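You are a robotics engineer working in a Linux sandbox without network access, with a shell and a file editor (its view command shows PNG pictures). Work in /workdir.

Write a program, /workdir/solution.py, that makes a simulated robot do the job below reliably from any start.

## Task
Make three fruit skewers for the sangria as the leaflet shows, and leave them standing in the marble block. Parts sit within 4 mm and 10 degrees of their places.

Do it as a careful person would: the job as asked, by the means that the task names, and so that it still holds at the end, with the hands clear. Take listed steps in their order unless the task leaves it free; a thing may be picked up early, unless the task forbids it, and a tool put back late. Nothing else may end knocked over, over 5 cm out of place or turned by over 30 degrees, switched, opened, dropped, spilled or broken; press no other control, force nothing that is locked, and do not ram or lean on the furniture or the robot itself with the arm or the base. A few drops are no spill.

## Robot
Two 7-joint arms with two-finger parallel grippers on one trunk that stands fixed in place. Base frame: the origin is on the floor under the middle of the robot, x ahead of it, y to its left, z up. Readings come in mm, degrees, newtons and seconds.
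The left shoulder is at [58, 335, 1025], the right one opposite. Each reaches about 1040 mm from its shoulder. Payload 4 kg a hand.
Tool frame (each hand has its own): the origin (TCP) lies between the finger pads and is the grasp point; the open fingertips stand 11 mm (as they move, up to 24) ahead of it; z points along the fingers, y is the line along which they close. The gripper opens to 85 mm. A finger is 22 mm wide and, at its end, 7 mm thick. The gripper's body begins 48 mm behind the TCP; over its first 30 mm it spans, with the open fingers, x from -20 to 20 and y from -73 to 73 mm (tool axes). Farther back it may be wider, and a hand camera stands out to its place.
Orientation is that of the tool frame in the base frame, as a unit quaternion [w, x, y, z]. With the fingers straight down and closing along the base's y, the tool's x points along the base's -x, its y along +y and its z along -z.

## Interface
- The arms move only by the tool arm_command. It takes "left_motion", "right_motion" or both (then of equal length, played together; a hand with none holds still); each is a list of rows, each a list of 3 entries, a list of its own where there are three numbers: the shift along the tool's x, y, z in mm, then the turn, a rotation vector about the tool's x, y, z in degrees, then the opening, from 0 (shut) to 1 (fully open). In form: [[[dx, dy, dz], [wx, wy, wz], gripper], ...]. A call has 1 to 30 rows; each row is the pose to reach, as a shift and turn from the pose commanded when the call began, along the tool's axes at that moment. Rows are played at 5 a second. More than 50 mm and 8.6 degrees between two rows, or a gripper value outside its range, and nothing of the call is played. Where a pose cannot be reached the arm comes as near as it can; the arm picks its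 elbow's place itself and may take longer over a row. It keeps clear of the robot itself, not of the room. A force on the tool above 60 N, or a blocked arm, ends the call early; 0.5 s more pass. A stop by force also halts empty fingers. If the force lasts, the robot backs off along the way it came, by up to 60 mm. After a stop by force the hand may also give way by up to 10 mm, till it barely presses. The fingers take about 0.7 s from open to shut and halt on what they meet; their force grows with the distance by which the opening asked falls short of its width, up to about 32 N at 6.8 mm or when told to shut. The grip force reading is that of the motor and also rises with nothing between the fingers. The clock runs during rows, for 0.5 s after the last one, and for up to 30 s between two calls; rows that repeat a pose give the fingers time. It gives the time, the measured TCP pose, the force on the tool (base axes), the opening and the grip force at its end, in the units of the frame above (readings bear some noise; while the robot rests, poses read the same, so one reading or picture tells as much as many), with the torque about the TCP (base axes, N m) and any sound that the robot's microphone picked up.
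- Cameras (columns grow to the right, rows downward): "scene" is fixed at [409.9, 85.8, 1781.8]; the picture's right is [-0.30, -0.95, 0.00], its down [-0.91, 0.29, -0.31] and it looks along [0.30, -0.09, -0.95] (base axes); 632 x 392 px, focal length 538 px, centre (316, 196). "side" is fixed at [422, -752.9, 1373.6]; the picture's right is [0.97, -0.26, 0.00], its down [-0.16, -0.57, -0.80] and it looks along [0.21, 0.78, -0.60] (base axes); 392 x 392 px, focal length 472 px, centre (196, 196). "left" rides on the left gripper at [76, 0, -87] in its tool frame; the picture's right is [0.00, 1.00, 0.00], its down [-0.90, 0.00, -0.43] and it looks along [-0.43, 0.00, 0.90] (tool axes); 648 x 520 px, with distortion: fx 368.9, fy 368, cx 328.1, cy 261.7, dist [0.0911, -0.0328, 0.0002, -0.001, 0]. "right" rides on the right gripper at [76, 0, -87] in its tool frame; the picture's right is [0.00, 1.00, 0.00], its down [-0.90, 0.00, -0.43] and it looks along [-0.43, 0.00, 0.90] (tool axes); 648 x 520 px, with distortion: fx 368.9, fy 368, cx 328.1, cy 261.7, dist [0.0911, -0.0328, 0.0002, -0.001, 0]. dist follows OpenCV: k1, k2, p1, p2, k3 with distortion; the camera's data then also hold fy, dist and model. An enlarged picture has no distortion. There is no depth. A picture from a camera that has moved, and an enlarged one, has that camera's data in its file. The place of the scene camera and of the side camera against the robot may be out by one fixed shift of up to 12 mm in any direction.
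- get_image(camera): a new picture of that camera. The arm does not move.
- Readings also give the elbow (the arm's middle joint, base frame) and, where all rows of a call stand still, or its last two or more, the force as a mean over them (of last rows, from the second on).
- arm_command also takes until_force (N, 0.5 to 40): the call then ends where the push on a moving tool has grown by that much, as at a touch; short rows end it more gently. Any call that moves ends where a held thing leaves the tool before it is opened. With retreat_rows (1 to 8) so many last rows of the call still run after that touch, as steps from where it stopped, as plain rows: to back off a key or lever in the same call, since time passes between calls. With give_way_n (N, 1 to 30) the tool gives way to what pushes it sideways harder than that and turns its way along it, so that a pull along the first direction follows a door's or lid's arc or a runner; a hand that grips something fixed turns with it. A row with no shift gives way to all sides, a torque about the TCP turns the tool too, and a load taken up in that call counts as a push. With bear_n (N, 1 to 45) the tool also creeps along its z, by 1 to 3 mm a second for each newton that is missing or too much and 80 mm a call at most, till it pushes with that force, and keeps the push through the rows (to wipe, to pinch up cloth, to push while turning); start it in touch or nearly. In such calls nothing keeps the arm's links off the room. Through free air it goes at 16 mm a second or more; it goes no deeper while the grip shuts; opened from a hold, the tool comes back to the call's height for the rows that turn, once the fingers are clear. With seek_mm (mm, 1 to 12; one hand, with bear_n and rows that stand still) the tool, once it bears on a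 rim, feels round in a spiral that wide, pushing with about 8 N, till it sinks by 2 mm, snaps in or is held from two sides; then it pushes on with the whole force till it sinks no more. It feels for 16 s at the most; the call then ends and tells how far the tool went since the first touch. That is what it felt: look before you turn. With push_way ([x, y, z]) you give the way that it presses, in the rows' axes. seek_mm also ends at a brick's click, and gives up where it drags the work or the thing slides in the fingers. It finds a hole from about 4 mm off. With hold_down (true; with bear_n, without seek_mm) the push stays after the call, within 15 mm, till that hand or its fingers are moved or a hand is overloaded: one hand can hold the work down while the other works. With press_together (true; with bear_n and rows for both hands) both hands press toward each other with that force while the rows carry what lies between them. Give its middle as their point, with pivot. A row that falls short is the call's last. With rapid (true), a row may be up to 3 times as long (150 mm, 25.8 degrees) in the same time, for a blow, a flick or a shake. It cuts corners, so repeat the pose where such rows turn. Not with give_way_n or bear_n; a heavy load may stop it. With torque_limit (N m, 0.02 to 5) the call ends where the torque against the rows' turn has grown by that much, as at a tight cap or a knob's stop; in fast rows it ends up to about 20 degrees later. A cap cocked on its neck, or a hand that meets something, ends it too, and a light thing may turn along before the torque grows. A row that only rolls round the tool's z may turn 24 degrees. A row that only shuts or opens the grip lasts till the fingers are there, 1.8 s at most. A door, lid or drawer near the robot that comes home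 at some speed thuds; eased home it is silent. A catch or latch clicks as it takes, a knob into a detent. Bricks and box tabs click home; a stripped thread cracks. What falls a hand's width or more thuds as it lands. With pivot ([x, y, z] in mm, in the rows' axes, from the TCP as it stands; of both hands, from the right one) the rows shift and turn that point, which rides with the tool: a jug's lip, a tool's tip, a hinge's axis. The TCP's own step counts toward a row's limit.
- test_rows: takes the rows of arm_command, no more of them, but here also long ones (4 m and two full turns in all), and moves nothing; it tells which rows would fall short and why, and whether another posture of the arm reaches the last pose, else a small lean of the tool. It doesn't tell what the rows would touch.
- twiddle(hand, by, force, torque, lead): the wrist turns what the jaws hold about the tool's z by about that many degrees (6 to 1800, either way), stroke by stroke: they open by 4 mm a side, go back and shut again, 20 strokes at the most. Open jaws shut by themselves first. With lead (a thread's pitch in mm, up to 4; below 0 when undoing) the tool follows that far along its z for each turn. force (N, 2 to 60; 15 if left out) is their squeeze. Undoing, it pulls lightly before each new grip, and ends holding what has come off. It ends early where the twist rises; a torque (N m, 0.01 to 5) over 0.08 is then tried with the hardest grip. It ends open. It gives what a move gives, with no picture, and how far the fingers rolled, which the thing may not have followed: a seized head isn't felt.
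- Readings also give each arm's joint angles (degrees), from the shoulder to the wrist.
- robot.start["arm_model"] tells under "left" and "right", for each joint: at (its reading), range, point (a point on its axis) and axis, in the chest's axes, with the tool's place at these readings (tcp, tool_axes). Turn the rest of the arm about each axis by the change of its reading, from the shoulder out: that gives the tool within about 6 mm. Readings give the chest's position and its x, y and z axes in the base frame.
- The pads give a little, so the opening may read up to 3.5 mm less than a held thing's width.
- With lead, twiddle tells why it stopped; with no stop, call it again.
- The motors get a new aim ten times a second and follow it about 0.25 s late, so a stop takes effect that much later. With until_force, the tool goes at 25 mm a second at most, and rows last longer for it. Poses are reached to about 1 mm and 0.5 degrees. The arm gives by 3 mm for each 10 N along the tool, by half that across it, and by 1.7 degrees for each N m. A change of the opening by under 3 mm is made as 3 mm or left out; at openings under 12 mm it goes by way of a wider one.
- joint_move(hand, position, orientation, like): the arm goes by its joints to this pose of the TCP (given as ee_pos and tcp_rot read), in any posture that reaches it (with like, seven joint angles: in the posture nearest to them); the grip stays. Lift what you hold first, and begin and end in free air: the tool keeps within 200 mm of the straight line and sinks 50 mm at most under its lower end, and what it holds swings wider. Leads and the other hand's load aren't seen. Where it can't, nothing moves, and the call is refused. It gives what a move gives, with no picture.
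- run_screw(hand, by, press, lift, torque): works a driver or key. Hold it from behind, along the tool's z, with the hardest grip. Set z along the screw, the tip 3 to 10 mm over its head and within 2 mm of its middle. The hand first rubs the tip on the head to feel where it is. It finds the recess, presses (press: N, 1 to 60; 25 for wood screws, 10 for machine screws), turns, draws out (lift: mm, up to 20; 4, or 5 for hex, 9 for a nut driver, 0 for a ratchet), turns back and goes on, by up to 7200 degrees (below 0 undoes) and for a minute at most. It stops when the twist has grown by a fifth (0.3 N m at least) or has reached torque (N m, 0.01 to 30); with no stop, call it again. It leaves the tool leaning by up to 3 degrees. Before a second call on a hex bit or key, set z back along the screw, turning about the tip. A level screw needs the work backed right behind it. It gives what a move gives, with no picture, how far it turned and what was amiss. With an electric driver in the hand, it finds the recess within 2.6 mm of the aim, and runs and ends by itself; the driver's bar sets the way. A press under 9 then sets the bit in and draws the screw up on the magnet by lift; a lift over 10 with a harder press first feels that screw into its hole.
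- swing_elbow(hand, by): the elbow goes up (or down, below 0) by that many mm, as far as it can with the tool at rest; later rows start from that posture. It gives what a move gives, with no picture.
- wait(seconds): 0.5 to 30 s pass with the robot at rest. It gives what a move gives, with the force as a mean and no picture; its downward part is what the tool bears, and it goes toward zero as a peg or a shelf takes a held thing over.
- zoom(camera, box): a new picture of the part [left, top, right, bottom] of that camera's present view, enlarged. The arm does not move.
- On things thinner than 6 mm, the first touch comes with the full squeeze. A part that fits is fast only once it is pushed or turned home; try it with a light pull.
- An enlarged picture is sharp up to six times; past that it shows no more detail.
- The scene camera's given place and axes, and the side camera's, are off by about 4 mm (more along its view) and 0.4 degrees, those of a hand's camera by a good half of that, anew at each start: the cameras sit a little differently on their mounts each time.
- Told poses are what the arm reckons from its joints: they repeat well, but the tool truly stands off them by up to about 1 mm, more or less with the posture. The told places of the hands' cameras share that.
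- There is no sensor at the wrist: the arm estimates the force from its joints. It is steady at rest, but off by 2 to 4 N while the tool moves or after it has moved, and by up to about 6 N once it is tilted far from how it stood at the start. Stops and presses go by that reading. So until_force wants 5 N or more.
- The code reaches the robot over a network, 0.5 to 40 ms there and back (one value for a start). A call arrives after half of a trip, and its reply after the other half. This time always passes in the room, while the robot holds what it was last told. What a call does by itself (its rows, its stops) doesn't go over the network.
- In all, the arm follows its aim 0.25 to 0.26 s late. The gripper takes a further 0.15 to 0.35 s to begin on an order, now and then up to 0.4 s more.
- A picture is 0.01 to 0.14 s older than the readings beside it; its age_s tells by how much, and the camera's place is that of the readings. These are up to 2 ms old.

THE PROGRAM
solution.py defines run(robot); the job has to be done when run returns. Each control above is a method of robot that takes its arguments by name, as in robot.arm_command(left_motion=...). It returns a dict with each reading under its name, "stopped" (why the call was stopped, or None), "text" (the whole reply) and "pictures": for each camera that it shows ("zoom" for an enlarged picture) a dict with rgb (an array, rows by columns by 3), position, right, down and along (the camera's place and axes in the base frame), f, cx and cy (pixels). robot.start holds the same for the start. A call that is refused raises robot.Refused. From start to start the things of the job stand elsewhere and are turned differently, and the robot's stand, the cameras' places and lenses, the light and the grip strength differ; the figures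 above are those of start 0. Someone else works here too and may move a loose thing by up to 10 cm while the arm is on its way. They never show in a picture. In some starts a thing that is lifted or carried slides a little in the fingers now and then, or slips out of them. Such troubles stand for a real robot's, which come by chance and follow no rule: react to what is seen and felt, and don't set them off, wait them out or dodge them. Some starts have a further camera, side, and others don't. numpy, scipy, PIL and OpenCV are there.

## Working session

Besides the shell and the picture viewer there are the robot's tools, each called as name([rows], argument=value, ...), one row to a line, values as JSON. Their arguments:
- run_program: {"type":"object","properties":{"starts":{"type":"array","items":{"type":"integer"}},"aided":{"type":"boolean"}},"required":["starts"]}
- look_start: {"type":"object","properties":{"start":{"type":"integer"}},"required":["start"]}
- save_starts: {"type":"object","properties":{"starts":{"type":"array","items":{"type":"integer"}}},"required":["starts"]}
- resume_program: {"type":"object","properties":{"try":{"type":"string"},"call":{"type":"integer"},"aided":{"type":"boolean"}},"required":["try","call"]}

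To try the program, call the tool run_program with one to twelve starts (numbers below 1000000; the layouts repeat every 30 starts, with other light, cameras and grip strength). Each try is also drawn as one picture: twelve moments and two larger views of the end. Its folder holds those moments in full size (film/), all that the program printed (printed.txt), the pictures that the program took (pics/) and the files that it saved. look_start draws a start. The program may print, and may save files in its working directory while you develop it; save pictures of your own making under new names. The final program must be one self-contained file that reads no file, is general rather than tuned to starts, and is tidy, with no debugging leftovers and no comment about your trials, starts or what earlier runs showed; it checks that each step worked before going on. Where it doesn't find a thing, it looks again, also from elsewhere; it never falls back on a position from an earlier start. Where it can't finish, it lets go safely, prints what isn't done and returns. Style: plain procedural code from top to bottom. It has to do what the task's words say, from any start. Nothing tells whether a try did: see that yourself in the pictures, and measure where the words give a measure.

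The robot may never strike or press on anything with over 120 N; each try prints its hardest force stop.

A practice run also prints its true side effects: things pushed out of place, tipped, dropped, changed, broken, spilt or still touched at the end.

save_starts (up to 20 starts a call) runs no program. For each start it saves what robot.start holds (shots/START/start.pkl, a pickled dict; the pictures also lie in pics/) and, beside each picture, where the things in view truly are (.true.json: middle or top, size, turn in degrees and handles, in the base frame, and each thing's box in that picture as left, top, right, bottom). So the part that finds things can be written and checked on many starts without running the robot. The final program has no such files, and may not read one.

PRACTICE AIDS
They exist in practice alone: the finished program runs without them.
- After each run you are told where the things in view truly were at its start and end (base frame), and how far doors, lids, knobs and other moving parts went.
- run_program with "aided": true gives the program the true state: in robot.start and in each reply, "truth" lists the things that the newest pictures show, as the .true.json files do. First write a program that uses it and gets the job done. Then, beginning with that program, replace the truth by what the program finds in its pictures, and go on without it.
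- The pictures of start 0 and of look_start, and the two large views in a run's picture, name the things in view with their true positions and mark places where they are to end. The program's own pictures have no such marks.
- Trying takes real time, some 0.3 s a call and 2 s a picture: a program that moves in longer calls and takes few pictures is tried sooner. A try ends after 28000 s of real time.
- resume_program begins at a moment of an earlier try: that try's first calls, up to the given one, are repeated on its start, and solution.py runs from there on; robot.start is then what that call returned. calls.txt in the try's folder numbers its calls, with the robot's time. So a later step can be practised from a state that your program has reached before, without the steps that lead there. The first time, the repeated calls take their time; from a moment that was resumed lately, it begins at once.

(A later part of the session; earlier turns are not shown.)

run_program(starts=[1,2,3,4,5,6], aided=true)

```text
start 1: the program ran to its end; ended at 399 s after 235 calls; force stops 0; side effects: none; picture: runs/007_start1/film.png
truly, at the start (base frame, mm): marble block middle [749.0, -27.0, 759.0], turned -89.0 degrees; bamboo skewer middle [584.0, -24.0, 748.0], turned 90.0 degrees; orange wheel middle [763.0, -249.0, 755.0], turned 39.0 degrees; melon ball middle [606.0, 301.0, 761.0], turned 151.0 degrees; lemon wheel middle [777.0, 289.0, 755.0], turned -19.0 degrees; cored strawberry middle [590.0, -341.0, 764.0], turned -111.0 degrees; bamboo skewer middle [631.0, 35.0, 748.0], turned -95.0 degrees; orange wheel middle [587.0, -245.0, 755.0], turned -11.0 degrees; melon ball middle [689.0, 297.0, 761.0], turned -43.0 degrees; lemon wheel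 middle [684.0, 198.0, 755.0], turned -85.0 degrees; cored strawberry middle [601.0, 208.0, 764.0], turned 131.0 degrees; bamboo skewer middle [681.0, 10.0, 748.0], turned 86.0 degrees; orange wheel middle [675.0, -342.0, 755.0], turned -26.0 degrees; melon ball middle [770.0, 196.0, 761.0], turned 104.0 degrees; lemon wheel middle [678.0, -251.0, 755.0], turned 77.0 degrees; cored strawberry middle [759.0, -350.0, 764.0], turned -116.0 degrees
truly, at the end (base frame, mm): marble block middle [749.0, -27.0, 759.0], turned -89.0 degrees; bamboo skewer middle [747.0, 51.0, 840.0], turned 1.0 degrees; orange wheel middle [753.0, -30.0, 824.0], turned -10.0 degrees; melon ball middle [746.0, 51.0, 830.0], turned -162.0 degrees; lemon wheel middle [748.0, 51.0, 849.0], turned 28.0 degrees; cored strawberry middle [763.0, -36.0, 931.0], turned -145.0 degrees; bamboo skewer middle [755.0, -31.0, 841.0], turned 1.0 degrees; orange wheel middle [631.0, 44.0, 754.0], turned -149.0 degrees; melon ball middle [756.0, -31.0, 855.0], turned 52.0 degrees; lemon wheel middle [760.0, -34.0, 898.0], turned -30.0 degrees; cored strawberry middle [747.0, 50.0, 870.0], turned -177.0 degrees; bamboo skewer middle [657.0, 12.0, 748.0], turned 24.0 degrees; orange wheel middle [755.0, -31.0, 836.0], turned -72.0 degrees; melon ball middle [758.0, -34.0, 879.0], turned 162.0 degrees; lemon wheel middle [761.0, -35.0, 910.0], turned 32.0 degrees; cored strawberry middle [676.0, -23.0, 754.0], turned -70.0 degrees
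 0.6] op 30.4 43.6  
   HELD shut cored strawberry [-0.3  0.3 15.1] tilt 1 [758.0, -349.0, 765.0]
r 385.8 [ 753. -357.  826.] 50 40 err [-1.6  0.2  0.4] q [ -1.  59.  34.  74. 100. -66. -67.] el [ 422. -343. 1239.] F [2.2, 0.4, -2.1] op 30.4 43.5  
   HELD lift cored strawberry [-0.4 -0.  16. ] tilt 1 [758.0, -349.0, 814.0]
r 387.8 [ 660. -357.  930.] 50 40 err [0.1 0.2 0.3] q [  2.  41.  38.  91. 108. -69. -65.] el [ 341. -329. 1338.] F [0.6, -0.2, 0.0] op 30.4 43.9  
   HELD rise cored strawberry [-0.5  1.  15.6] tilt 1 [667.0, -350.0, 918.0]
r 390.4 [675. -28. 962.] 1 40 err [ 0.3  0.2 -0.4] q [  75.   63.   88.   88.  107.  -50. -164.] el [ 168.   32. 1210.] F [2.6, -0.8, -1.2] op 30.4 44.3  
   HELD carry cored strawberry [ 0.8 -0.2 16.2] tilt 1 [686.0, -27.0, 950.0]
r 391.7 [740. -26. 956.] 1 40 err [-0.2  0.4  0.6] q [  66.   66.   85.   75.  107.  -52. -168.] el [ 230.   17. 1192.] F [-1.6, 1.6, 1.9] op 30.4 43.9  
   HELD above cored strawberry [ 0.5  0.2 15.9] tilt 1 [750.0, -26.0, 945.0]
r 392.5 [739. -28. 956.] 1 40 err [-0.5  0.6  0.5] q [  66.   66.   85.   76.  107.  -52. -167.] el [ 229.   17. 1193.] F [-2.6, -0.3, 0.7] op 30.4 43.9  
r 393.9 [739. -28. 895.] 1 40 err [-0.7  1.1 51.3] q [  66.   66.   84.   76.  106.  -51. -167.] el [ 229.   19. 1189.] F [-1.7, 0.1, 1.4] op 30.4 43.9 stopped in row 5 (right hand): the force on the tool changed by as much as was asked; the commanded pose now lies on the row's line, as far along as the tool got ["stopped in row 5 (right hand): the force on the tool changed by as much as was asked; the commanded pose now lies on the row's line, as far along as the tool got"]
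   HELD down cored strawberry [ 0.  -0.1 15.8] tilt 1 [748.0, -27.0, 934.0]
r 395.1 [738. -27. 946.] 1 40 err [ 1.2 -0.8 -0.5] q [  66.   66.   84.   76.  106.  -51. -167.] el [ 231.   18. 1188.] F [1.1, 0.8, -0.4] op 46.1 0.0  ['heard: thud']
r 396.3 [709. -28. 981.] 1 40 err [ 0.6 -1.1 -0.8] q [  70.   63.   87.   80.  109.  -53. -167.] el [ 201.   19. 1213.] F [2.6, 0.4, -0.9] op 46.1 0.0  
{'name': 'cored strawberry', 'centre': [763.0, -36.0, 931.0], 'size': [32.0, 34.0, 31.0], 'yaw': -145.0, 'tilt': 5, 'foot_top_z': [914.0, 948.0]}
r 397.2 [ 649.  -29. 1041.] 1 40 err [ 0.5 -0.2  0. ] q [  79.   56.   94.   85.  115.  -56. -168.] el [ 141.   15. 1252.] F [1.9, -0.3, -1.6] op 46.1 0.1  
r 399.3 [ 560. -330. 1000.] 40 20 err [ 0.4 -0.6  0.4] q [ 35.  30.  68.  97. 130. -70. -94.] el [ 243. -214. 1386.] F [1.0, -0.2, -0.1] op 46.1 0.0

start 2: the program ran to its end; ended at 407 s after 233 calls; force stops 0; side effects: none; picture: runs/007_start2/film.png
truly, at the start (base frame, mm): marble block middle [761.0, -11.0, 759.0], turned -91.0 degrees; bamboo skewer middle [584.0, -47.0, 748.0], turned 94.0 degrees; orange wheel middle [776.0, -242.0, 755.0], turned 34.0 degrees; melon ball middle [583.0, 284.0, 761.0], turned 155.0 degrees; lemon wheel middle [755.0, 283.0, 755.0], turned -16.0 degrees; cored strawberry middle [595.0, -318.0, 764.0], turned -116.0 degrees; bamboo skewer middle [635.0, 24.0, 748.0], turned -82.0 degrees; orange wheel middle [601.0, -222.0, 755.0], turned -16.0 degrees; melon ball middle [667.0, 285.0, 761.0], turned -39.0 degrees; lemon wheel middle [668.0, 187.0, 755.0], turned -82.0 degrees; cored strawberry middle [585.0, 191.0, 764.0], turned 135.0 degrees; bamboo skewer middle [687.0, 13.0, 748.0], turned 86.0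 degrees; orange wheel middle [680.0, -327.0, 755.0], turned -31.0 degrees; melon ball middle [754.0, 190.0, 761.0], turned 107.0 degrees; lemon wheel middle [691.0, -237.0, 755.0], turned 72.0 degrees; cored strawberry middle [764.0, -342.0, 764.0], turned -121.0 degrees
truly, at the end (base frame, mm): marble block middle [761.0, -11.0, 759.0], turned -91.0 degrees; bamboo skewer middle [762.0, 68.0, 840.0], turned -1.0 degrees; orange wheel middle [761.0, -10.0, 824.0], turned -18.0 degrees; melon ball middle [762.0, -11.0, 842.0], turned -158.0 degrees; lemon wheel middle [761.0, 68.0, 861.0], turned 28.0 degrees; cored strawberry middle [762.0, -11.0, 882.0], turned -166.0 degrees; bamboo skewer middle [762.0, -11.0, 840.0], turned -1.0 degrees; orange wheel middle [762.0, 68.0, 824.0], turned -67.0 degrees; melon ball middle [763.0, 66.0, 842.0], turned 12.0 degrees; lemon wheel middle [763.0, -10.0, 861.0], turned -33.0 degrees; cored strawberry middle [762.0, 68.0, 882.0], turned -175.0 degrees; bamboo skewer middle [760.0, -88.0, 840.0], turned -1.0 degrees; orange wheel middle [760.0, -88.0, 824.0], turned -83.0 degrees; melon ball middle [759.0, -89.0, 842.0], turned 157.0 degrees; lemon wheel middle [760.0, -88.0, 861.0], turned 20.0 degrees; cored strawberry middle [760.0, -88.0, 882.0], turned -171.0 degrees
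  1.2 -0.6] q [-28.  59. -22.  72. -29.  39.  89.] el [ 375. -502. 1245.] F [-0.1, 0.2, 2.3] op 53.7 0.0  
r 389.5 [ 758. -349.  776.] 50 40 err [-0.9  1.  -0.4] q [-28.  64. -24.  72. -29.  35.  93.] el [ 388. -514. 1212.] F [0.4, -1.6, 0.9] op 53.7 0.1  
r 391.1 [ 758. -349.  776.] 50 40 err [-0.9  0.9 -0.2] q [-28.  64. -24.  72. -29.  35.  93.] el [ 388. -514. 1213.] F [0.5, -1.7, 1.3] op 31.6 26.1  
   HELD shut cored strawberry [-0.1 -0.1 14.2] tilt 0 [763.0, -341.0, 765.0]
r 392.2 [ 758. -349.  826.] 50 40 err [-0.7  0.7 -0.9] q [-28.  59. -23.  72. -29.  39.  89.] el [ 374. -503. 1244.] F [0.5, 1.9, -0.6] op 31.6 26.3  
   HELD lift cored strawberry [-0.3 -0.3 14.4] tilt 0 [763.0, -341.0, 814.0]
r 393.5 [ 660. -349.  930.] 50 40 err [-1.1  1.1  0.3] q [-36.  40. -26.  90. -32.  41.  90.] el [ 275. -493. 1348.] F [-0.6, -0.3, 1.0] op 31.6 25.8  
   HELD rise cored strawberry [-0.8 -0.4 14.1] tilt 0 [664.0, -341.0, 919.0]
r 396.0 [686. -85. 961.] -1 40 err [ 0.2 -0.6  1. ] q [ 61.  42.  52.  91. -34.  25.  -2.] el [ 205.  -87. 1336.] F [-1.0, -0.6, 0.4] op 31.6 25.1  
   HELD carry cored strawberry [ 0.1 -0.1 14.9] tilt 1 [696.0, -86.0, 951.0]
r 397.4 [751. -86. 955.] -1 40 err [ 0.9 -0.2  0.7] q [ 52.  47.  49.  79. -35.  30.  -2.] el [ 260.  -89. 1306.] F [-1.2, -0.5, 0.6] op 31.6 25.5  
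   HELD above cored strawberry [-0.9  0.3 15. ] tilt 1 [761.0, -87.0, 944.0]
r 398.1 [750. -87. 955.] -1 40 err [-0.   0.9  0.9] q [ 52.  47.  49.  79. -35.  30.  -2.] el [ 259.  -89. 1307.] F [-0.7, -0.3, 0.9] op 31.6 25.7  
r 401.2 [750. -87. 894.] -1 40 err [0.4 0.3 0.3] q [ 50.  51.  43.  83. -38.  21.   0.] el [ 279.  -84. 1287.] F [-2.5, -0.1, 3.2] op 31.6 25.7  
   HELD down cored strawberry [-0.6  0.7 15.4] tilt 1 [760.0, -88.0, 882.0]
r 402.5 [750. -87. 894.] -1 40 err [0.3 0.3 0.3] q [ 50.  51.  43.  83. -38.  21.   0.] el [ 279.  -84. 1287.] F [-2.6, 0.0, 3.4] op 46.2 0.1  
r 403.7 [721. -87. 928.] -1 40 err [-0.2 -0.1  0.6] q [ 55.  46.  48.  87. -37.  23.   0.] el [ 244.  -84. 1312.] F [-0.4, 0.5, 0.5] op 46.2 0.1  
{'name': 'cored strawberry', 'centre': [760.0, -88.0, 882.0], 'size': [32.0, 34.0, 31.0], 'yaw': -171.0, 'tilt': 0, 'foot_top_z': [867.0, 898.0]}
r 404.6 [661. -86. 988.] -1 40 err [ 0.2  0.  -0.1] q [ 66.  38.  56.  94. -31.  27.  -4.] el [ 176.  -94. 1354.] F [-1.3, -2.9, 2.9] op 46.2 0.0  
r 407.3 [ 560. -330. 1000.] 40 20 err [ 0.6  1.2 -0.7] q [ 11.  20.  28.  96. -31.  58.  69.] el [ 208. -307. 1418.] F [-1.9, 0.8, 1.1] op 46.2 0.0

start 3: the program ran to its end; ended at 426 s after 236 calls; force stops 0; side effects: none; picture: runs/007_start3/film.png
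truly, at the start (base frame, mm): marble block middle [782.0, -14.0, 759.0], turned -88.0 degrees; bamboo skewer middle [572.0, -17.0, 748.0], turned 103.0 degrees; orange wheel middle [763.0, -233.0, 755.0], turned 39.0 degrees; melon ball middle [605.0, 326.0, 761.0], turned 157.0 degrees; lemon wheel middle [777.0, 330.0, 755.0], turned -14.0 degrees; cored strawberry middle [589.0, -323.0, 764.0], turned -111.0 degrees; bamboo skewer middle [635.0, -43.0, 748.0], turned -92.0 degrees; orange wheel middle [588.0, -227.0, 755.0], turned -12.0 degrees; melon ball middle [689.0, 329.0, 761.0], turned -37.0 degrees; lemon wheel middle [693.0, 231.0, 755.0], turned -80.0 degrees; cored strawberry middle [610.0, 233.0, 764.0], turned 137.0 degrees; bamboo skewer middle [711.0, 48.0, 748.0], turned 91.0 degrees; orange wheel middle [674.0, -325.0, 755.0], turned -27.0 degrees; melon ball middle [779.0, 237.0, 761.0], turned 109.0 degrees; lemon wheel middle [678.0, -234.0, 755.0], turned 77.0 degrees; cored strawberry middle [759.0, -334.0, 764.0], turned -116.0 degrees
truly, at the end (base frame, mm): marble block middle [781.0, -13.0, 759.0], turned -88.0 degrees; bamboo skewer middle [779.0, 64.0, 840.0], turned 2.0 degrees; orange wheel middle [779.0, 65.0, 836.0], turned -13.0 degrees; melon ball middle [779.0, 64.0, 879.0], turned -155.0 degrees; lemon wheel middle [779.0, 64.0, 897.0], turned 36.0 degrees; cored strawberry middle [661.0, 44.0, 754.0], turned -43.0 degrees; bamboo skewer middle [644.0, -17.0, 748.0], turned -80.0 degrees; orange wheel middle [778.0, 64.0, 824.0], turned -62.0 degrees; melon ball middle [779.0, 64.0, 854.0], turned 15.0 degrees; lemon wheel middle [779.0, 64.0, 909.0], turned -28.0 degrees; cored strawberry middle [780.0, 65.0, 931.0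], turned 180.0 degrees; bamboo skewer middle [754.0, -100.0, 786.0], turned 20.0 degrees; orange wheel middle [695.0, -111.0, 746.0], turned -106.0 degrees; melon ball middle [719.0, -53.0, 755.0], turned -106.0 degrees; lemon wheel middle [715.0, -135.0, 756.0], turned 155.0 degrees; cored strawberry middle [731.0, -92.0, 756.0], turned -96.0 degrees
.2] q [-18.  56.  -4.  74. -51.  45. 102.] el [ 387. -443. 1263.] F [-1.5, -0.3, 2.1] op 54.0 0.0  
r 411.9 [ 753. -341.  776.] 50 40 err [-2.4 -0.4 -0.7] q [-20.  60.  -6.  75. -52.  40. 107.] el [ 403. -457. 1234.] F [-1.4, -1.0, -0.1] op 54.0 0.1  
r 413.2 [ 753. -341.  776.] 50 40 err [-2.5 -0.3 -0.6] q [-20.  60.  -6.  75. -52.  40. 107.] el [ 402. -457. 1234.] F [-1.3, -1.0, 0.2] op 30.5 41.5  
   HELD shut cored strawberry [ 1.7  0.3 15.1] tilt 1 [758.0, -333.0, 765.0]
r 414.3 [ 753. -341.  826.] 50 40 err [-2.4 -0.2 -1.3] q [-19.  56.  -5.  75. -50.  44. 102.] el [ 386. -446. 1264.] F [-1.8, -1.6, 0.3] op 30.5 41.9  
   HELD lift cored strawberry [ 1.4  0.4 15.2] tilt 1 [758.0, -333.0, 814.0]
r 415.8 [ 660. -341.  930.] 50 40 err [-2. -0.  0.] q [-22.  37.  -4.  92. -50.  48. 102.] el [ 292. -429. 1362.] F [-1.5, -1.6, -0.1] op 30.5 41.9  
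   HELD rise cored strawberry [ 1.1  0.3 15.2] tilt 1 [665.0, -333.0, 919.0]
r 418.2 [676. -97. 907.] 2 40 err [-0.3 -0.2  0.2] q [ 60.  45.  53.  99. -62.  19.  27.] el [ 217.  -71. 1317.] F [-2.2, 0.9, -1.8] op 30.5 41.9  
   HELD carry cored strawberry [ 1.5  0.3 15.8] tilt 1 [687.0, -97.0, 896.0]
r 419.5 [741. -95. 901.] 2 40 err [-1.1 -0.4 -0.4] q [ 54.  52.  54.  87. -61.  26.  23.] el [ 263.  -61. 1277.] F [-1.9, -1.1, -0.4] op 30.5 41.2  
   HELD above cored strawberry [ 1.1  0.4 16. ] tilt 1 [751.0, -95.0, 889.0]
r 420.2 [742. -96. 901.] 2 40 err [-1.3 -1.  -1.1] q [ 54.  52.  54.  87. -62.  26.  23.] el [ 264.  -62. 1277.] F [-2.2, -1.9, -1.1] op 30.5 41.4  
r 421.2 [742. -96. 893.] 2 40 err [-1.1 -0.9 -1.2] q [ 54.  53.  53.  87. -62.  25.  24.] el [ 267.  -62. 1275.] F [-2.1, -2.5, -2.1] op 30.5 42.2  
   HELD down cored strawberry [ 1.3 -0.1 15.8] tilt 1 [752.0, -96.0, 881.0]
r 422.3 [742. -96. 893.] 2 40 err [-1.1 -0.9 -1.1] q [ 54.  53.  53.  87. -62.  25.  24.] el [ 267.  -62. 1275.] F [-2.1, -2.4, -1.6] op 46.5 0.1  
r 423.4 [713. -97. 928.] 2 40 err [-0.9 -1.1 -1. ] q [ 58.  48.  56.  91. -59.  26.  22.] el [ 234.  -66. 1302.] F [-2.4, 0.5, -0.8] op 46.5 0.1  
{'name': 'cored strawberry', 'centre': [731.0, -92.0, 756.0], 'size': [32.0, 34.0, 31.0], 'yaw': -96.0, 'tilt': 88, 'foot_top_z': [733.0, 779.0]}
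r 424.4 [653. -99. 988.] 2 40 err [-0.4 -0.2 -0.9] q [ 70.  40.  67.  98. -52.  30.  18.] el [ 164.  -72. 1341.] F [-0.9, 0.9, 0.4] op 46.5 0.1  
r 426.3 [ 560. -330. 1000.] 40 20 err [-1.5  0.1  0.6] q [ 18.  21.  38.  96. -35.  60.  73.] el [ 211. -288. 1415.] F [-1.0, -0.7, 1.1] op 46.5 0.1

start 4: the program ran to its end; ended at 408 s after 233 calls; force stops 0; side effects: none; picture: runs/007_start4/film.png
truly, at the start (base frame, mm): marble block middle [753.0, 20.0, 759.0], turned -96.0 degrees; bamboo skewer middle [578.0, -62.0, 748.0], turned 84.0 degrees; orange wheel middle [760.0, -231.0, 755.0], turned 38.0 degrees; melon ball middle [615.0, 341.0, 761.0], turned 155.0 degrees; lemon wheel middle [787.0, 341.0, 755.0], turned -15.0 degrees; cored strawberry middle [585.0, -320.0, 764.0], turned -112.0 degrees; bamboo skewer middle [629.0, -1.0, 748.0], turned -88.0 degrees; orange wheel middle [584.0, -224.0, 755.0], turned -12.0 degrees; melon ball middle [698.0, 343.0, 761.0], turned -39.0 degrees; lemon wheel middle [700.0, 244.0, 755.0], turned -81.0 degrees; cored strawberry middle [617.0, 248.0, 764.0], turned 135.0 degrees; bamboo skewer middle [671.0, 7.0, 748.0], turned 91.0 degrees; orange wheel middle [670.0, -323.0, 755.0], turned -27.0 degrees; melon ball middle [787.0, 248.0, 761.0], turned 108.0 degrees; lemon wheel middle [675.0, -232.0, 755.0], turned 76.0 degrees; cored strawberry middle [755.0, -332.0, 764.0], turned -117.0 degrees
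truly, at the end (base frame, mm): marble block middle [753.0, 20.0, 759.0], turned -96.0 degrees; bamboo skewer middle [762.0, 98.0, 840.0], turned -6.0 degrees; orange wheel middle [753.0, 21.0, 824.0], turned -23.0 degrees; melon ball middle [752.0, 20.0, 842.0], turned -167.0 degrees; lemon wheel middle [762.0, 98.0, 861.0], turned 29.0 degrees; cored strawberry middle [753.0, 21.0, 882.0], turned -169.0 degrees; bamboo skewer middle [753.0, 20.0, 840.0], turned -6.0 degrees; orange wheel middle [762.0, 98.0, 824.0], turned -67.0 degrees; melon ball middle [762.0, 98.0, 842.0], turned 7.0 degrees; lemon wheel middle [754.0, 21.0, 861.0], turned -37.0 degrees; cored strawberry middle [762.0, 98.0, 882.0], turned -180.0 degrees; bamboo skewer middle [744.0, -57.0, 840.0], turned -6.0 degrees; orange wheel middle [743.0, -56.0, 824.0], turned -84.0 degrees; melon ball middle [744.0, -57.0, 842.0], turned 154.0 degrees; lemon wheel middle [743.0, -57.0, 861.0], turned 19.0 degrees; cored strawberry middle [743.0, -57.0, 882.0], turned -172.0 degrees
5 -0.1 -0.7] q [-20.  56.  -8.  75. -48.  43. 101.] el [ 383. -455. 1263.] F [1.1, 0.4, 1.2] op 54.3 0.1  
r 390.0 [ 749. -339.  776.] 50 40 err [ 0.9  0.6 -1.1] q [-21.  60.  -9.  75. -50.  39. 106.] el [ 400. -464. 1233.] F [0.7, 0.8, 2.3] op 54.3 0.2  
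r 391.6 [ 749. -339.  776.] 50 40 err [ 0.9  0.4 -0.9] q [-21.  60.  -9.  75. -50.  39. 106.] el [ 400. -465. 1233.] F [0.6, 0.9, 2.4] op 30.8 33.8  
   HELD shut cored strawberry [-0.5  1.  13. ] tilt 0 [756.0, -333.0, 765.0]
r 392.7 [ 749. -339.  826.] 50 40 err [ 1.4  0.6 -0.5] q [-20.  56.  -7.  75. -48.  43. 101.] el [ 384. -453. 1264.] F [-0.4, 1.7, 1.2] op 30.8 33.4  
   HELD lift cored strawberry [-1.1  0.7 13. ] tilt 0 [756.0, -333.0, 815.0]
r 394.2 [ 660. -339.  930.] 50 40 err [ 0.5 -0.2 -0.7] q [-25.  38.  -9.  91. -47.  46. 100.] el [ 290. -441. 1359.] F [1.3, -0.1, 1.0] op 30.8 33.7  
   HELD rise cored strawberry [-1.   1.  12.7] tilt 0 [666.0, -334.0, 919.0]
r 396.9 [671. -50. 961.] -6 40 err [-0.1  0.7  0.2] q [ 73.  52.  72.  88. -49.  37.  -2.] el [ 170.  -11. 1277.] F [0.1, -0.3, 2.4] op 30.8 33.4  
   HELD carry cored strawberry [ 0.4  0.  13.3] tilt 0 [680.0, -50.0, 951.0]
r 398.4 [736. -57. 955.] -6 40 err [ 0.6 -0.8 -0.2] q [ 62.  56.  68.  77. -50.  40.  -3.] el [ 231.  -21. 1254.] F [-0.3, -0.8, 1.4] op 30.8 33.4  
   HELD above cored strawberry [ 0.5 -0.3 14.2] tilt 0 [746.0, -58.0, 944.0]
r 399.1 [734. -56. 955.] -6 40 err [ 0.4  0.1 -0.1] q [ 63.  56.  68.  77. -50.  39.  -3.] el [ 229.  -20. 1254.] F [0.9, -1.1, 1.3] op 30.8 33.6  
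r 402.2 [734. -56. 893.] -6 40 err [ 0.7 -0.6 -0.3] q [ 62.  59.  62.  81. -53.  32.  -1.] el [ 241.  -13. 1234.] F [-0.1, -0.3, 4.2] op 30.8 33.1  
   HELD down cored strawberry [ 0.2 -0.1 14.4] tilt 0 [744.0, -57.0, 882.0]
r 403.4 [734. -56. 893.] -6 40 err [ 0.7 -0.6 -0.3] q [ 62.  59.  62.  81. -53.  32.  -1.] el [ 241.  -13. 1234.] F [0.0, -0.3, 4.3] op 45.6 0.1  
r 404.7 [705. -53. 928.] -6 40 err [ 0.4  0.2 -0.4] q [ 67.  56.  66.  85. -52.  34.  -1.] el [ 208.  -11. 1256.] F [-0.2, -0.7, 2.6] op 45.6 0.1  
{'name': 'cored strawberry', 'centre': [743.0, -57.0, 882.0], 'size': [32.0, 34.0, 31.0], 'yaw': -172.0, 'tilt': 0, 'foot_top_z': [867.0, 898.0]}
r 405.6 [645. -46. 988.] -6 40 err [ 0.1 -1.  -0.4] q [ 77.  49.  74.  91. -45.  38.  -5.] el [ 142.  -19. 1296.] F [0.0, -0.7, 2.4] op 45.6 0.1  
r 408.4 [ 560. -330. 1000.] 40 20 err [ 1.6  0.1 -2. ] q [ 13.  21.  31.  96. -32.  58.  71.] el [ 210. -302. 1417.] F [0.0, 0.5, 1.0] op 45.6 0.1

start 5: the program ran to its end; ended at 388 s after 228 calls; force stops 0; side effects: none; picture: runs/007_start5/film.png
truly, at the start (base frame, mm): marble block middle [761.0, -6.0, 759.0], turned -97.0 degrees; bamboo skewer middle [571.0, 22.0, 748.0], turned 104.0 degrees; orange wheel middle [773.0, -223.0, 755.0], turned 39.0 degrees; melon ball middle [604.0, 314.0, 761.0], turned 150.0 degrees; lemon wheel middle [775.0, 298.0, 755.0], turned -20.0 degrees; cored strawberry middle [599.0, -313.0, 764.0], turned -112.0 degrees; bamboo skewer middle [626.0, 18.0, 748.0], turned -92.0 degrees; orange wheel middle [598.0, -217.0, 755.0], turned -12.0 degrees; melon ball middle [687.0, 308.0, 761.0], turned -44.0 degrees; lemon wheel middle [680.0, 209.0, 755.0], turned -86.0 degrees; cored strawberry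 middle [598.0, 221.0, 764.0], turned 130.0 degrees; bamboo skewer middle [683.0, 18.0, 748.0], turned 88.0 degrees; orange wheel middle [684.0, -315.0, 755.0], turned -27.0 degrees; melon ball middle [766.0, 205.0, 761.0], turned 103.0 degrees; lemon wheel middle [688.0, -224.0, 755.0], turned 77.0 degrees; cored strawberry middle [769.0, -324.0, 764.0], turned -116.0 degrees
truly, at the end (base frame, mm): marble block middle [761.0, -6.0, 759.0], turned -97.0 degrees; bamboo skewer middle [770.0, 71.0, 840.0], turned -7.0 degrees; orange wheel middle [760.0, -6.0, 824.0], turned -19.0 degrees; melon ball middle [770.0, 71.0, 842.0], turned -169.0 degrees; lemon wheel middle [770.0, 71.0, 861.0], turned 22.0 degrees; cored strawberry middle [761.0, -6.0, 882.0], turned -168.0 degrees; bamboo skewer middle [761.0, -6.0, 840.0], turned -6.0 degrees; orange wheel middle [770.0, 71.0, 824.0], turned -68.0 degrees; melon ball middle [761.0, -5.0, 842.0], turned 0.0 degrees; lemon wheel middle [762.0, -6.0, 861.0], turned -43.0 degrees; cored strawberry middle [770.0, 71.0, 882.0], turned 173.0 degrees; bamboo skewer middle [752.0, -84.0, 840.0], turned -7.0 degrees; orange wheel middle [751.0, -84.0, 824.0], turned -84.0 degrees; melon ball middle [753.0, -84.0, 842.0], turned 147.0 degrees; lemon wheel middle [751.0, -84.0, 861.0], turned 19.0 degrees; cored strawberry middle [626.0, -349.0, 764.0], turned -146.0 degrees
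 -6.0, 882.0]
r 368.6 [752.  -5. 895.] -7 40 err [ 0.6 -0.  -0.8] q [ 62.  65.  66.  68. -49.  40. -14.] el [ 249.    4. 1197.] F [0.3, 0.5, 0.7] op 45.6 0.0  
r 369.8 [723.  -1. 929.] -7 40 err [ 0.3 -0.5 -0.4] q [ 66.  61.  68.  72. -46.  42. -14.] el [ 219.    4. 1225.] F [0.5, -0.8, 0.5] op 45.6 0.1  
{'name': 'cored strawberry', 'centre': [761.0, -6.0, 882.0], 'size': [32.0, 34.0, 31.0], 'yaw': -168.0, 'tilt': 0, 'foot_top_z': [867.0, 898.0]}
r 370.7 [664.   6. 989.] -7 40 err [ 0.9 -0.4 -0.9] q [ 76.  55.  75.  78. -43.  46. -15.] el [ 156.    5. 1261.] F [-1.0, -0.3, 1.1] op 45.6 0.1  
r 373.5 [ 650. -324.  940.] 50 40 err [-0.5  1.2  1.2] q [-30.  36. -19.  94. -40.  41.  94.] el [ 270. -458. 1366.] F [-1.0, -0.4, 1.3] op 53.6 0.0  
r 374.8 [ 763. -331.  826.] 50 40 err [ 0.2  0.2 -0.3] q [-23.  58. -16.  72. -36.  40.  92.] el [ 384. -474. 1251.] F [-0.3, -0.4, 1.1] op 53.6 0.0  
r 375.5 [ 763. -331.  826.] 50 40 err [-0.8 -0.3 -0.4] q [-23.  58. -16.  72. -37.  40.  92.] el [ 384. -474. 1252.] F [-0.9, -1.3, 0.8] op 53.6 0.2  
r 378.0 [ 763. -331.  776.] 50 40 err [-0.9  0.1 -0.8] q [-24.  63. -18.  72. -37.  35.  96.] el [ 398. -487. 1220.] F [-1.5, -0.5, 1.2] op 53.6 0.0  
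r 379.9 [ 763. -331.  776.] 50 40 err [-0.9 -0.7 -0.7] q [-24.  63. -18.  72. -37.  35.  96.] el [ 398. -487. 1220.] F [-1.2, -0.8, 1.2] op 31.2 20.7  
   HELD shut cored strawberry [ 1.2 -1.2 14.6] tilt 0 [768.0, -323.0, 765.0]
r 381.1 [ 763. -331.  826.] 50 40 err [-1.   0.2 -0.4] q [-23.  57. -15.  72. -38.  40.  93.] el [ 384. -471. 1253.] F [0.3, -1.4, 0.7] op 31.2 20.5  
   HELD lift cored strawberry [ 1.1 -1.2 14.9] tilt 0 [768.0, -322.0, 815.0]
r 382.6 [ 660. -331.  930.] 50 40 err [-0.6  0.5  0.4] q [-30.  38. -19.  92. -39.  41.  94.] el [ 281. -465. 1357.] F [-0.7, -0.2, -0.2] op 0.0 16.1 stopped in row 4 (right hand): the held thing left the tool; the commanded pose is now the measured one ['heard: thud', 'stopped in row 4 (right hand): the held thing left the tool; the commanded pose is now the measured one']
   HELD rise cored strawberry [-134.2  -13.   104.7] tilt 0 [626.0, -349.0, 764.0]
r 385.4 [677. -75. 961.] -7 40 err [ 0.3 -0.1  0.7] q [ 69.  49.  66.  90. -44.  32.  -4.] el [ 182.  -33. 1297.] F [-1.3, -0.3, 0.7] op 0.0 16.3  
   HELD carry cored strawberry [  5.4 -77.7 109.1] tilt 0 [761.0, -6.0, 882.0]
r 388.2 [ 560. -330. 1000.] 40 20 err [ 0.4 -0.4  0.1] q [ 10.  20.  26.  96. -30.  57.  69.] el [ 205. -312. 1419.] F [-0.4, -1.7, -0.5] op 0.0 16.1

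start 6: the program crashed; ended at 320 s after 175 calls; force stops 0; side effects: none; picture: runs/007_start6/film.png
truly, at the start (base frame, mm): marble block middle [759.0, 28.0, 759.0], turned -97.0 degrees; bamboo skewer middle [568.0, -27.0, 748.0], turned 88.0 degrees; orange wheel middle [776.0, -226.0, 755.0], turned 44.0 degrees; melon ball middle [608.0, 338.0, 761.0], turned 152.0 degrees; lemon wheel middle [779.0, 326.0, 755.0], turned -19.0 degrees; cored strawberry middle [611.0, -332.0, 764.0], turned -106.0 degrees; bamboo skewer middle [614.0, 49.0, 748.0], turned -92.0 degrees; orange wheel middle [601.0, -237.0, 755.0], turned -6.0 degrees; melon ball middle [691.0, 334.0, 761.0], turned -42.0 degrees; lemon wheel middle [687.0, 235.0, 755.0], turned -85.0 degrees; cored strawberry middle [604.0, 245.0, 764.0], turned 131.0 degrees; bamboo skewer middle [656.0, 39.0, 748.0], turned 89.0 degrees; orange wheel middle [696.0, -326.0, 755.0], turned -21.0 degrees; melon ball middle [773.0, 234.0, 761.0], turned 104.0 degrees; lemon wheel middle [691.0, -235.0, 755.0], turned 82.0 degrees; cored strawberry middle [781.0, -327.0, 764.0], turned -111.0 degrees
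truly, at the end (base frame, mm): 
0. ] tilt 0 [685.0, 234.0, 755.0]
l 310.8 [684. 239. 824.] -50 40 err [-0.   0.2 -1.8] q [-26.  52. -32.  94. -30.  19.  87.] el [ 355.  480. 1284.] F [2.3, 0.1, 0.5] op 41.6 43.4  
   HELD lift lemon wheel [-7.3 -0.8 20.4] tilt 0 [689.0, 234.0, 802.0]
l 312.1 [660. 239. 930.] -50 40 err [-0.6  0.3 -1.4] q [-25.  38. -28.  95. -31.  30.  80.] el [ 289.  445. 1358.] F [1.2, -0.7, -0.3] op 41.6 43.2  
   HELD rise lemon wheel [-7.7 -0.2 20.3] tilt 0 [664.0, 234.0, 908.0]
l 314.5 [678. -43. 961.] -7 40 err [-0.7 -0.3 -1.7] q [ 67.  48.  53.  80. -34.  31.  -7.] el [ 191.   43. 1303.] F [0.7, -1.9, 0.4] op 41.6 44.5  
   HELD carry lemon wheel [-7.4 -0.  20.6] tilt 1 [685.0, -44.0, 939.0]
l 315.8 [743. -51. 955.] -7 40 err [-0.9  0.6  0. ] q [ 58.  54.  50.  66. -35.  37.  -8.] el [ 247.   42. 1268.] F [0.8, -0.1, 4.0] op 41.6 43.2  
   HELD above lemon wheel [-7.4  0.9 20.2] tilt 1 [749.0, -52.0, 935.0]
l 316.5 [744. -48. 955.] -7 40 err [-0.8 -0.6  0.2] q [ 58.  54.  50.  66. -35.  36.  -8.] el [ 248.   43. 1269.] F [-0.6, 0.9, 3.1] op 41.6 43.9  
l 317.5 [744. -48. 882.] -7 40 err [ 0.2 -0.5 73.6] q [ 58.  54.  50.  66. -34.  36.  -8.] el [ 248.   43. 1269.] F [1.1, 0.1, 1.5] op 41.6 43.4 stopped in row 3 (left hand): the force on the tool changed by as much as was asked; the commanded pose now lies on the row's line, as far along as the tool got ["stopped in row 3 (left hand): the force on the tool changed by as much as was asked; the commanded pose now lies on the row's line, as far along as the tool got"]
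   HELD down lemon wheel [-7.7 -0.2 20.1] tilt 1 [751.0, -49.0, 935.0]
l 318.8 [744. -48. 955.] -7 40 err [-0.7  0.7 -1.1] q [ 58.  54.  50.  66. -34.  37.  -8.] el [ 248.   43. 1269.] F [1.9, 1.7, 0.9] op 56.3 0.0  ['heard: thud']
l 320.0 [715. -45. 990.] -7 40 err [-1.2 -0.1 -0.5] q [ 62.  49.  52.  70. -32.  38.  -8.] el [ 218.   50. 1297.] F [-0.2, -1.7, 0.7] op 56.3 0.0  
Traceback (most recent call last):
  File "solution.py", line 73, in run
    try: job(robot)
         ~~~^^^^^^^
  File "solution.py", line 149, in job
    print(near(name,S[h]['p']))
          ~~~~^^^^^^^^^^^^^^^^
  File "solution.py", line 65, in near
    return min(c,key=lambda t:np.linalg.norm(np.array(t['centre'])-p))
ValueError: min() iterable argument is empty
```

```bash
cd /workdir; ls; ls runs; cat w/lib1.py; cat w/e4.py
```

```text
pics
runs
shots
solution.py
start0
w
002_start0
003_start0
004_start0
005_start0
006_start0
007_start1
007_start2
007_start3
007_start4
007_start5
007_start6
import numpy as np, pickle, time
from scipy.spatial.transform import Rotation as Rot
np.set_printoptions(suppress=True,linewidth=200)
S={}
def ori(yaw,tilt):
    a,t=np.radians([yaw,tilt])
    z=np.array([np.sin(t)*np.cos(a),np.sin(t)*np.sin(a),-np.cos(t)])
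    x=np.array([np.cos(t)*np.cos(a),np.cos(t)*np.sin(a),np.sin(t)])
    return np.column_stack([x,np.cross(z,x),z])
def meas(r,h):
    q=r[h+'_tcp_rot']
    return np.array(r[h+'_ee_pos'],float),Rot.from_quat([q[1],q[2],q[3],q[0]]).as_matrix()
def sync(h,r):
    s=S[h]; p,R=meas(r,h)
    yaw=np.degrees(np.arctan2(R[0,1],-R[1,1]))
    s.update(p=p,R=R,yaw=s['yaw']+(yaw-s['yaw']+180)%360-180,tilt=np.degrees(np.arctan2(R[2,0],-R[2,2])))
def init(robot):
    S['robot']=robot; S['last']=robot.start; S['log']=[]
    for h,y in (('left',-180),('right',180)):
        S[h]=dict(yaw=y,g=1.0); sync(h,robot.start)
def notes(r):
    return [l for l in r['text'].split('\n') if not l.startswith(('left_','right_','chest','time','left joints','right joints'))]
def go(h,p=None,yaw=None,tilt=None,g=None,step=45,hold=0,**kw):
    s=S[h]
    p=s['p'] if p is None else np.array(p,float)
    yaw=s['yaw'] if yaw is None else yaw
    tilt=s['tilt'] if tilt is None else tilt
    g=s['g'] if g is None else g
    n=int(max(1,np.ceil(np.linalg.norm(p-s['p'])/step),np.ceil(np.hypot(yaw-s['yaw'],tilt-s['tilt'])/8)))
    pts=[(s['p']+(p-s['p'])*k/n,ori(s['yaw']+(yaw-s['yaw'])*k/n,s['tilt']+(tilt-s['tilt'])*k/n)) for k in range(1,n+1)]
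    pts+=[pts[-1]]*hold
    for i in range(0,len(pts),30):
        ch=pts[i:i+30]
        rows=[[list(s['R'].T@(q-s['p'])),list(Rot.from_matrix(s['R'].T@R).as_rotvec(degrees=True)),g] for q,R in ch]
        r=S['robot'].arm_command(**{h+'_motion':rows},**kw)
        s['p'],s['R']=ch[-1]
        S['last']=r
        if r['stopped']: break
    s['yaw'],s['tilt'],s['g']=yaw,tilt,g
    mp,mR=meas(r,h)
    print(h[0],r['time'],np.round(p),round(yaw),round(tilt),'err',np.round(mp-p,1),'q',np.round(r[h+'_joint angles']),'el',np.round(r[h+'_elbow']),'F',r[h+'_ft_force'],'op',r[h+'_opening'],r[h+'_finger_force'],r['stopped'] or '',notes(r) or '')
    if r['stopped'] or np.linalg.norm(mp-p)>3: sync(h,r)
    return r
def shot(cam,box=None,tag=''):
    r=S['robot'].get_image(camera=cam) if box is None else S['robot'].zoom(camera=cam,box=box)
    p=r['pictures'][cam if box is None else 'zoom']
    S['truth']=r.get('truth')
    S['log'].append(dict(cam=cam,tag=tag,pic=p,truth=r.get('truth'),last={k:v for k,v in S['last'].items() if k!='pictures'}))
    return p
def proj(p,X):
    d=np.array(X,float)-p['position']
    return np.array([p['cx']+p['f']*(d@p['right'])/(d@p['along']),p['cy']+p['f']*(d@p['down'])/(d@p['along'])])
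def zat(cam,p,X,half,tag=''):
    u,v=proj(p,X)
    H,W=p['rgb'].shape[:2]
    u=np.clip(u,half,W-half); v=np.clip(v,half*0.8,H-half*0.8)
    return shot(cam,[int(u-half),int(v-half*0.8),int(u+half),int(v+half*0.8)],tag)
def save():
    pickle.dump(S['log'],open('log.pkl','wb'))
UP=np.array([0,0,1.])
SIDE={'left':1,'right':-1}
def hd(a): return np.array([np.cos(np.radians(a)),np.sin(np.radians(a)),0])
def near(name,p):
    c=[t for t in S['last']['truth'] if t['name']==name]
    return min(c,key=lambda t:np.linalg.norm(np.array(t['centre'])-p))
def park(h):
    go(h,[560,330*SIDE[h],1000],-40*SIDE[h],20)
def inhand(h,name,tag):
    p,R=meas(S['last'],h); t=near(name,p)
    print('   HELD',tag,name,np.round(R.T@(np.array(t['centre'])-p),1),'tilt',t['tilt'],t['centre'])
def run(robot):
    init(robot)
    try: job(robot)
    finally: save()
def job(robot):
    go('left',[560,280,1000],0,25.5); go('right',[560,-280,1000],0,25.5)
    shot('left',tag='survey');shot('right',tag='survey')
    for h in SIDE:
        go(h,[690,290*SIDE[h],900],0,25.5); shot(h,tag='fingers'); shot(h,[130,250,526,450],tag='fingersz')
        go(h,[640,0,930],0,25.5); shot(h,tag='middle'); park(h)
    T=S['last']['truth']
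    B=[t for t in T if t['name']=='marble block'][0]
    sk=sorted([t for t in T if t['name']=='bamboo skewer'],key=lambda t:t['centre'][0])
    cur=None
    for t,k in zip(sk,(1,0,-1)):
        yaw=(t['yaw']+360)%360-180
        w=np.array(t['centre'])+90*hd(yaw); h='left' if w[1]>0 else 'right'
        if cur and cur!=h: park(cur)
        cur=h
        for _ in range(3):
            yaw=(t['yaw']+360)%360-180
            root=np.array(t['centre'])-22.5*hd(yaw)
            P=root-6*hd(yaw); P[2]=769.5
            go(h,P+UP*70,yaw,-22,g=0.36); t0=t
            t=near('bamboo skewer',t['centre'])
            if t==t0 and _>0: break
        shot(h,tag='skhover')
        go(h,P,step=10,until_force=8)
        go(h,g=0); inhand(h,'bamboo skewer','shut')
        p,R=meas(S['last'],h); root[2]=748
        foot=R.T@(root-60*hd(yaw)-p)
        go(h,P+UP*50,step=20); inhand(h,'bamboo skewer','lift')
        B=near('marble block',np.zeros(3)); by=B['yaw']+90; sock=np.array(B['centre'])+hd(by+90)*k*78+UP*19
        go(h,[sock[0]-130,P[1],860],yaw,30); inhand(h,'bamboo skewer','turn')
        go(h,sock+UP*80-hd(by)*130,by,68); inhand(h,'bamboo skewer','carry')
        Q=sock-ori(by,68)@foot
        go(h,Q+UP*25); shot(h,[220,300,436,474],tag='skabovez');inhand(h,'bamboo skewer','above')
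        d=np.array(near('bamboo skewer',Q)['centre'])-sock; Q[:2]-=d[:2]
        r=go(h,Q-UP*22,step=4,until_force=6)
        if meas(r,h)[0][2]>Q[2]-8:
            r=go(h,hold=2,bear_n=8,seek_mm=3,push_way=list(S[h]['R'].T@-UP)); sync(h,r)
        inhand(h,'bamboo skewer','in')
        go(h,g=0.4)
        go(h,S[h]['p']-S[h]['R'][:,2]*60+UP*10,step=20)
        print(near('bamboo skewer',S[h]['p']))
        go(h,S[h]['p']-hd(by)*70+UP*80,tilt=40)
    tops=[np.array(near('bamboo skewer',np.array(B['centre'])+hd(by+90)*k*78+UP*80)['centre']) for k in (1,0,-1)]
    seat=818
    for name,H,W in [('orange wheel',12,54),('melon ball',25,31),('lemon wheel',12,44),('cored strawberry',31,34)]:
        fr=sorted([t for t in S['last']['truth'] if t['name']==name],key=lambda t:-t['centre'][1])
        for t,c in zip(fr,tops):
            h='left' if t['centre'][1]>0 else 'right'
            if cur!=h: park(cur)
            cur=h
            tip=23.5 if W<40 else 21
            y=-50*SIDE[h]; R=ori(y,40)
            go(h,[650,t['centre'][1],940],y,40,g=(W+20)/85)
            for _ in range(3):
                C=np.array(t['centre']); C[2]=749
                P=C+UP*2-R@np.array([-11 if H==12 else -8,0,tip])+UP*(0 if H==12 else 2)
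                go(h,P+UP*50,y,40,g=(W+20)/85); t0=t
                t=near(name,t['centre'])
                if t==t0 and _>0: break
            go(h,P,step=10,until_force=8)
            go(h,g=0); inhand(h,name,'shut')
            p,R=meas(S['last'],h); foot=R.T@(C-p)
            go(h,P+UP*50,step=20); inhand(h,name,'lift')
            Q=np.array([c[0],c[1],seat])-ori(by,40)@foot
            top=c[2]+82.5-seat
            go(h,[660,P[1],930]); inhand(h,name,'rise')
            go(h,Q+UP*(top+12)-hd(by)*65,by,40); inhand(h,name,'carry')
            if S['last'][h+'_opening']<10: shot('scene',tag='lost'); continue
            go(h,Q+UP*(top+6),step=20); inhand(h,name,'above')
            d=np.array(near(name,S[h]['p'])['centre'])-c; Q[:2]-=d[:2]
            go(h,Q+UP*(top+6),step=20)
            go(h,Q,step=5,until_force=6); inhand(h,name,'down')
            go(h,g=(W+12)/85)
            go(h,S[h]['p']-S[h]['R'][:,2]*45,step=15)
            print(near(name,S[h]['p']))
            go(h,S[h]['p']-hd(by)*60+UP*60)
        seat+=H
    park(cur)
```

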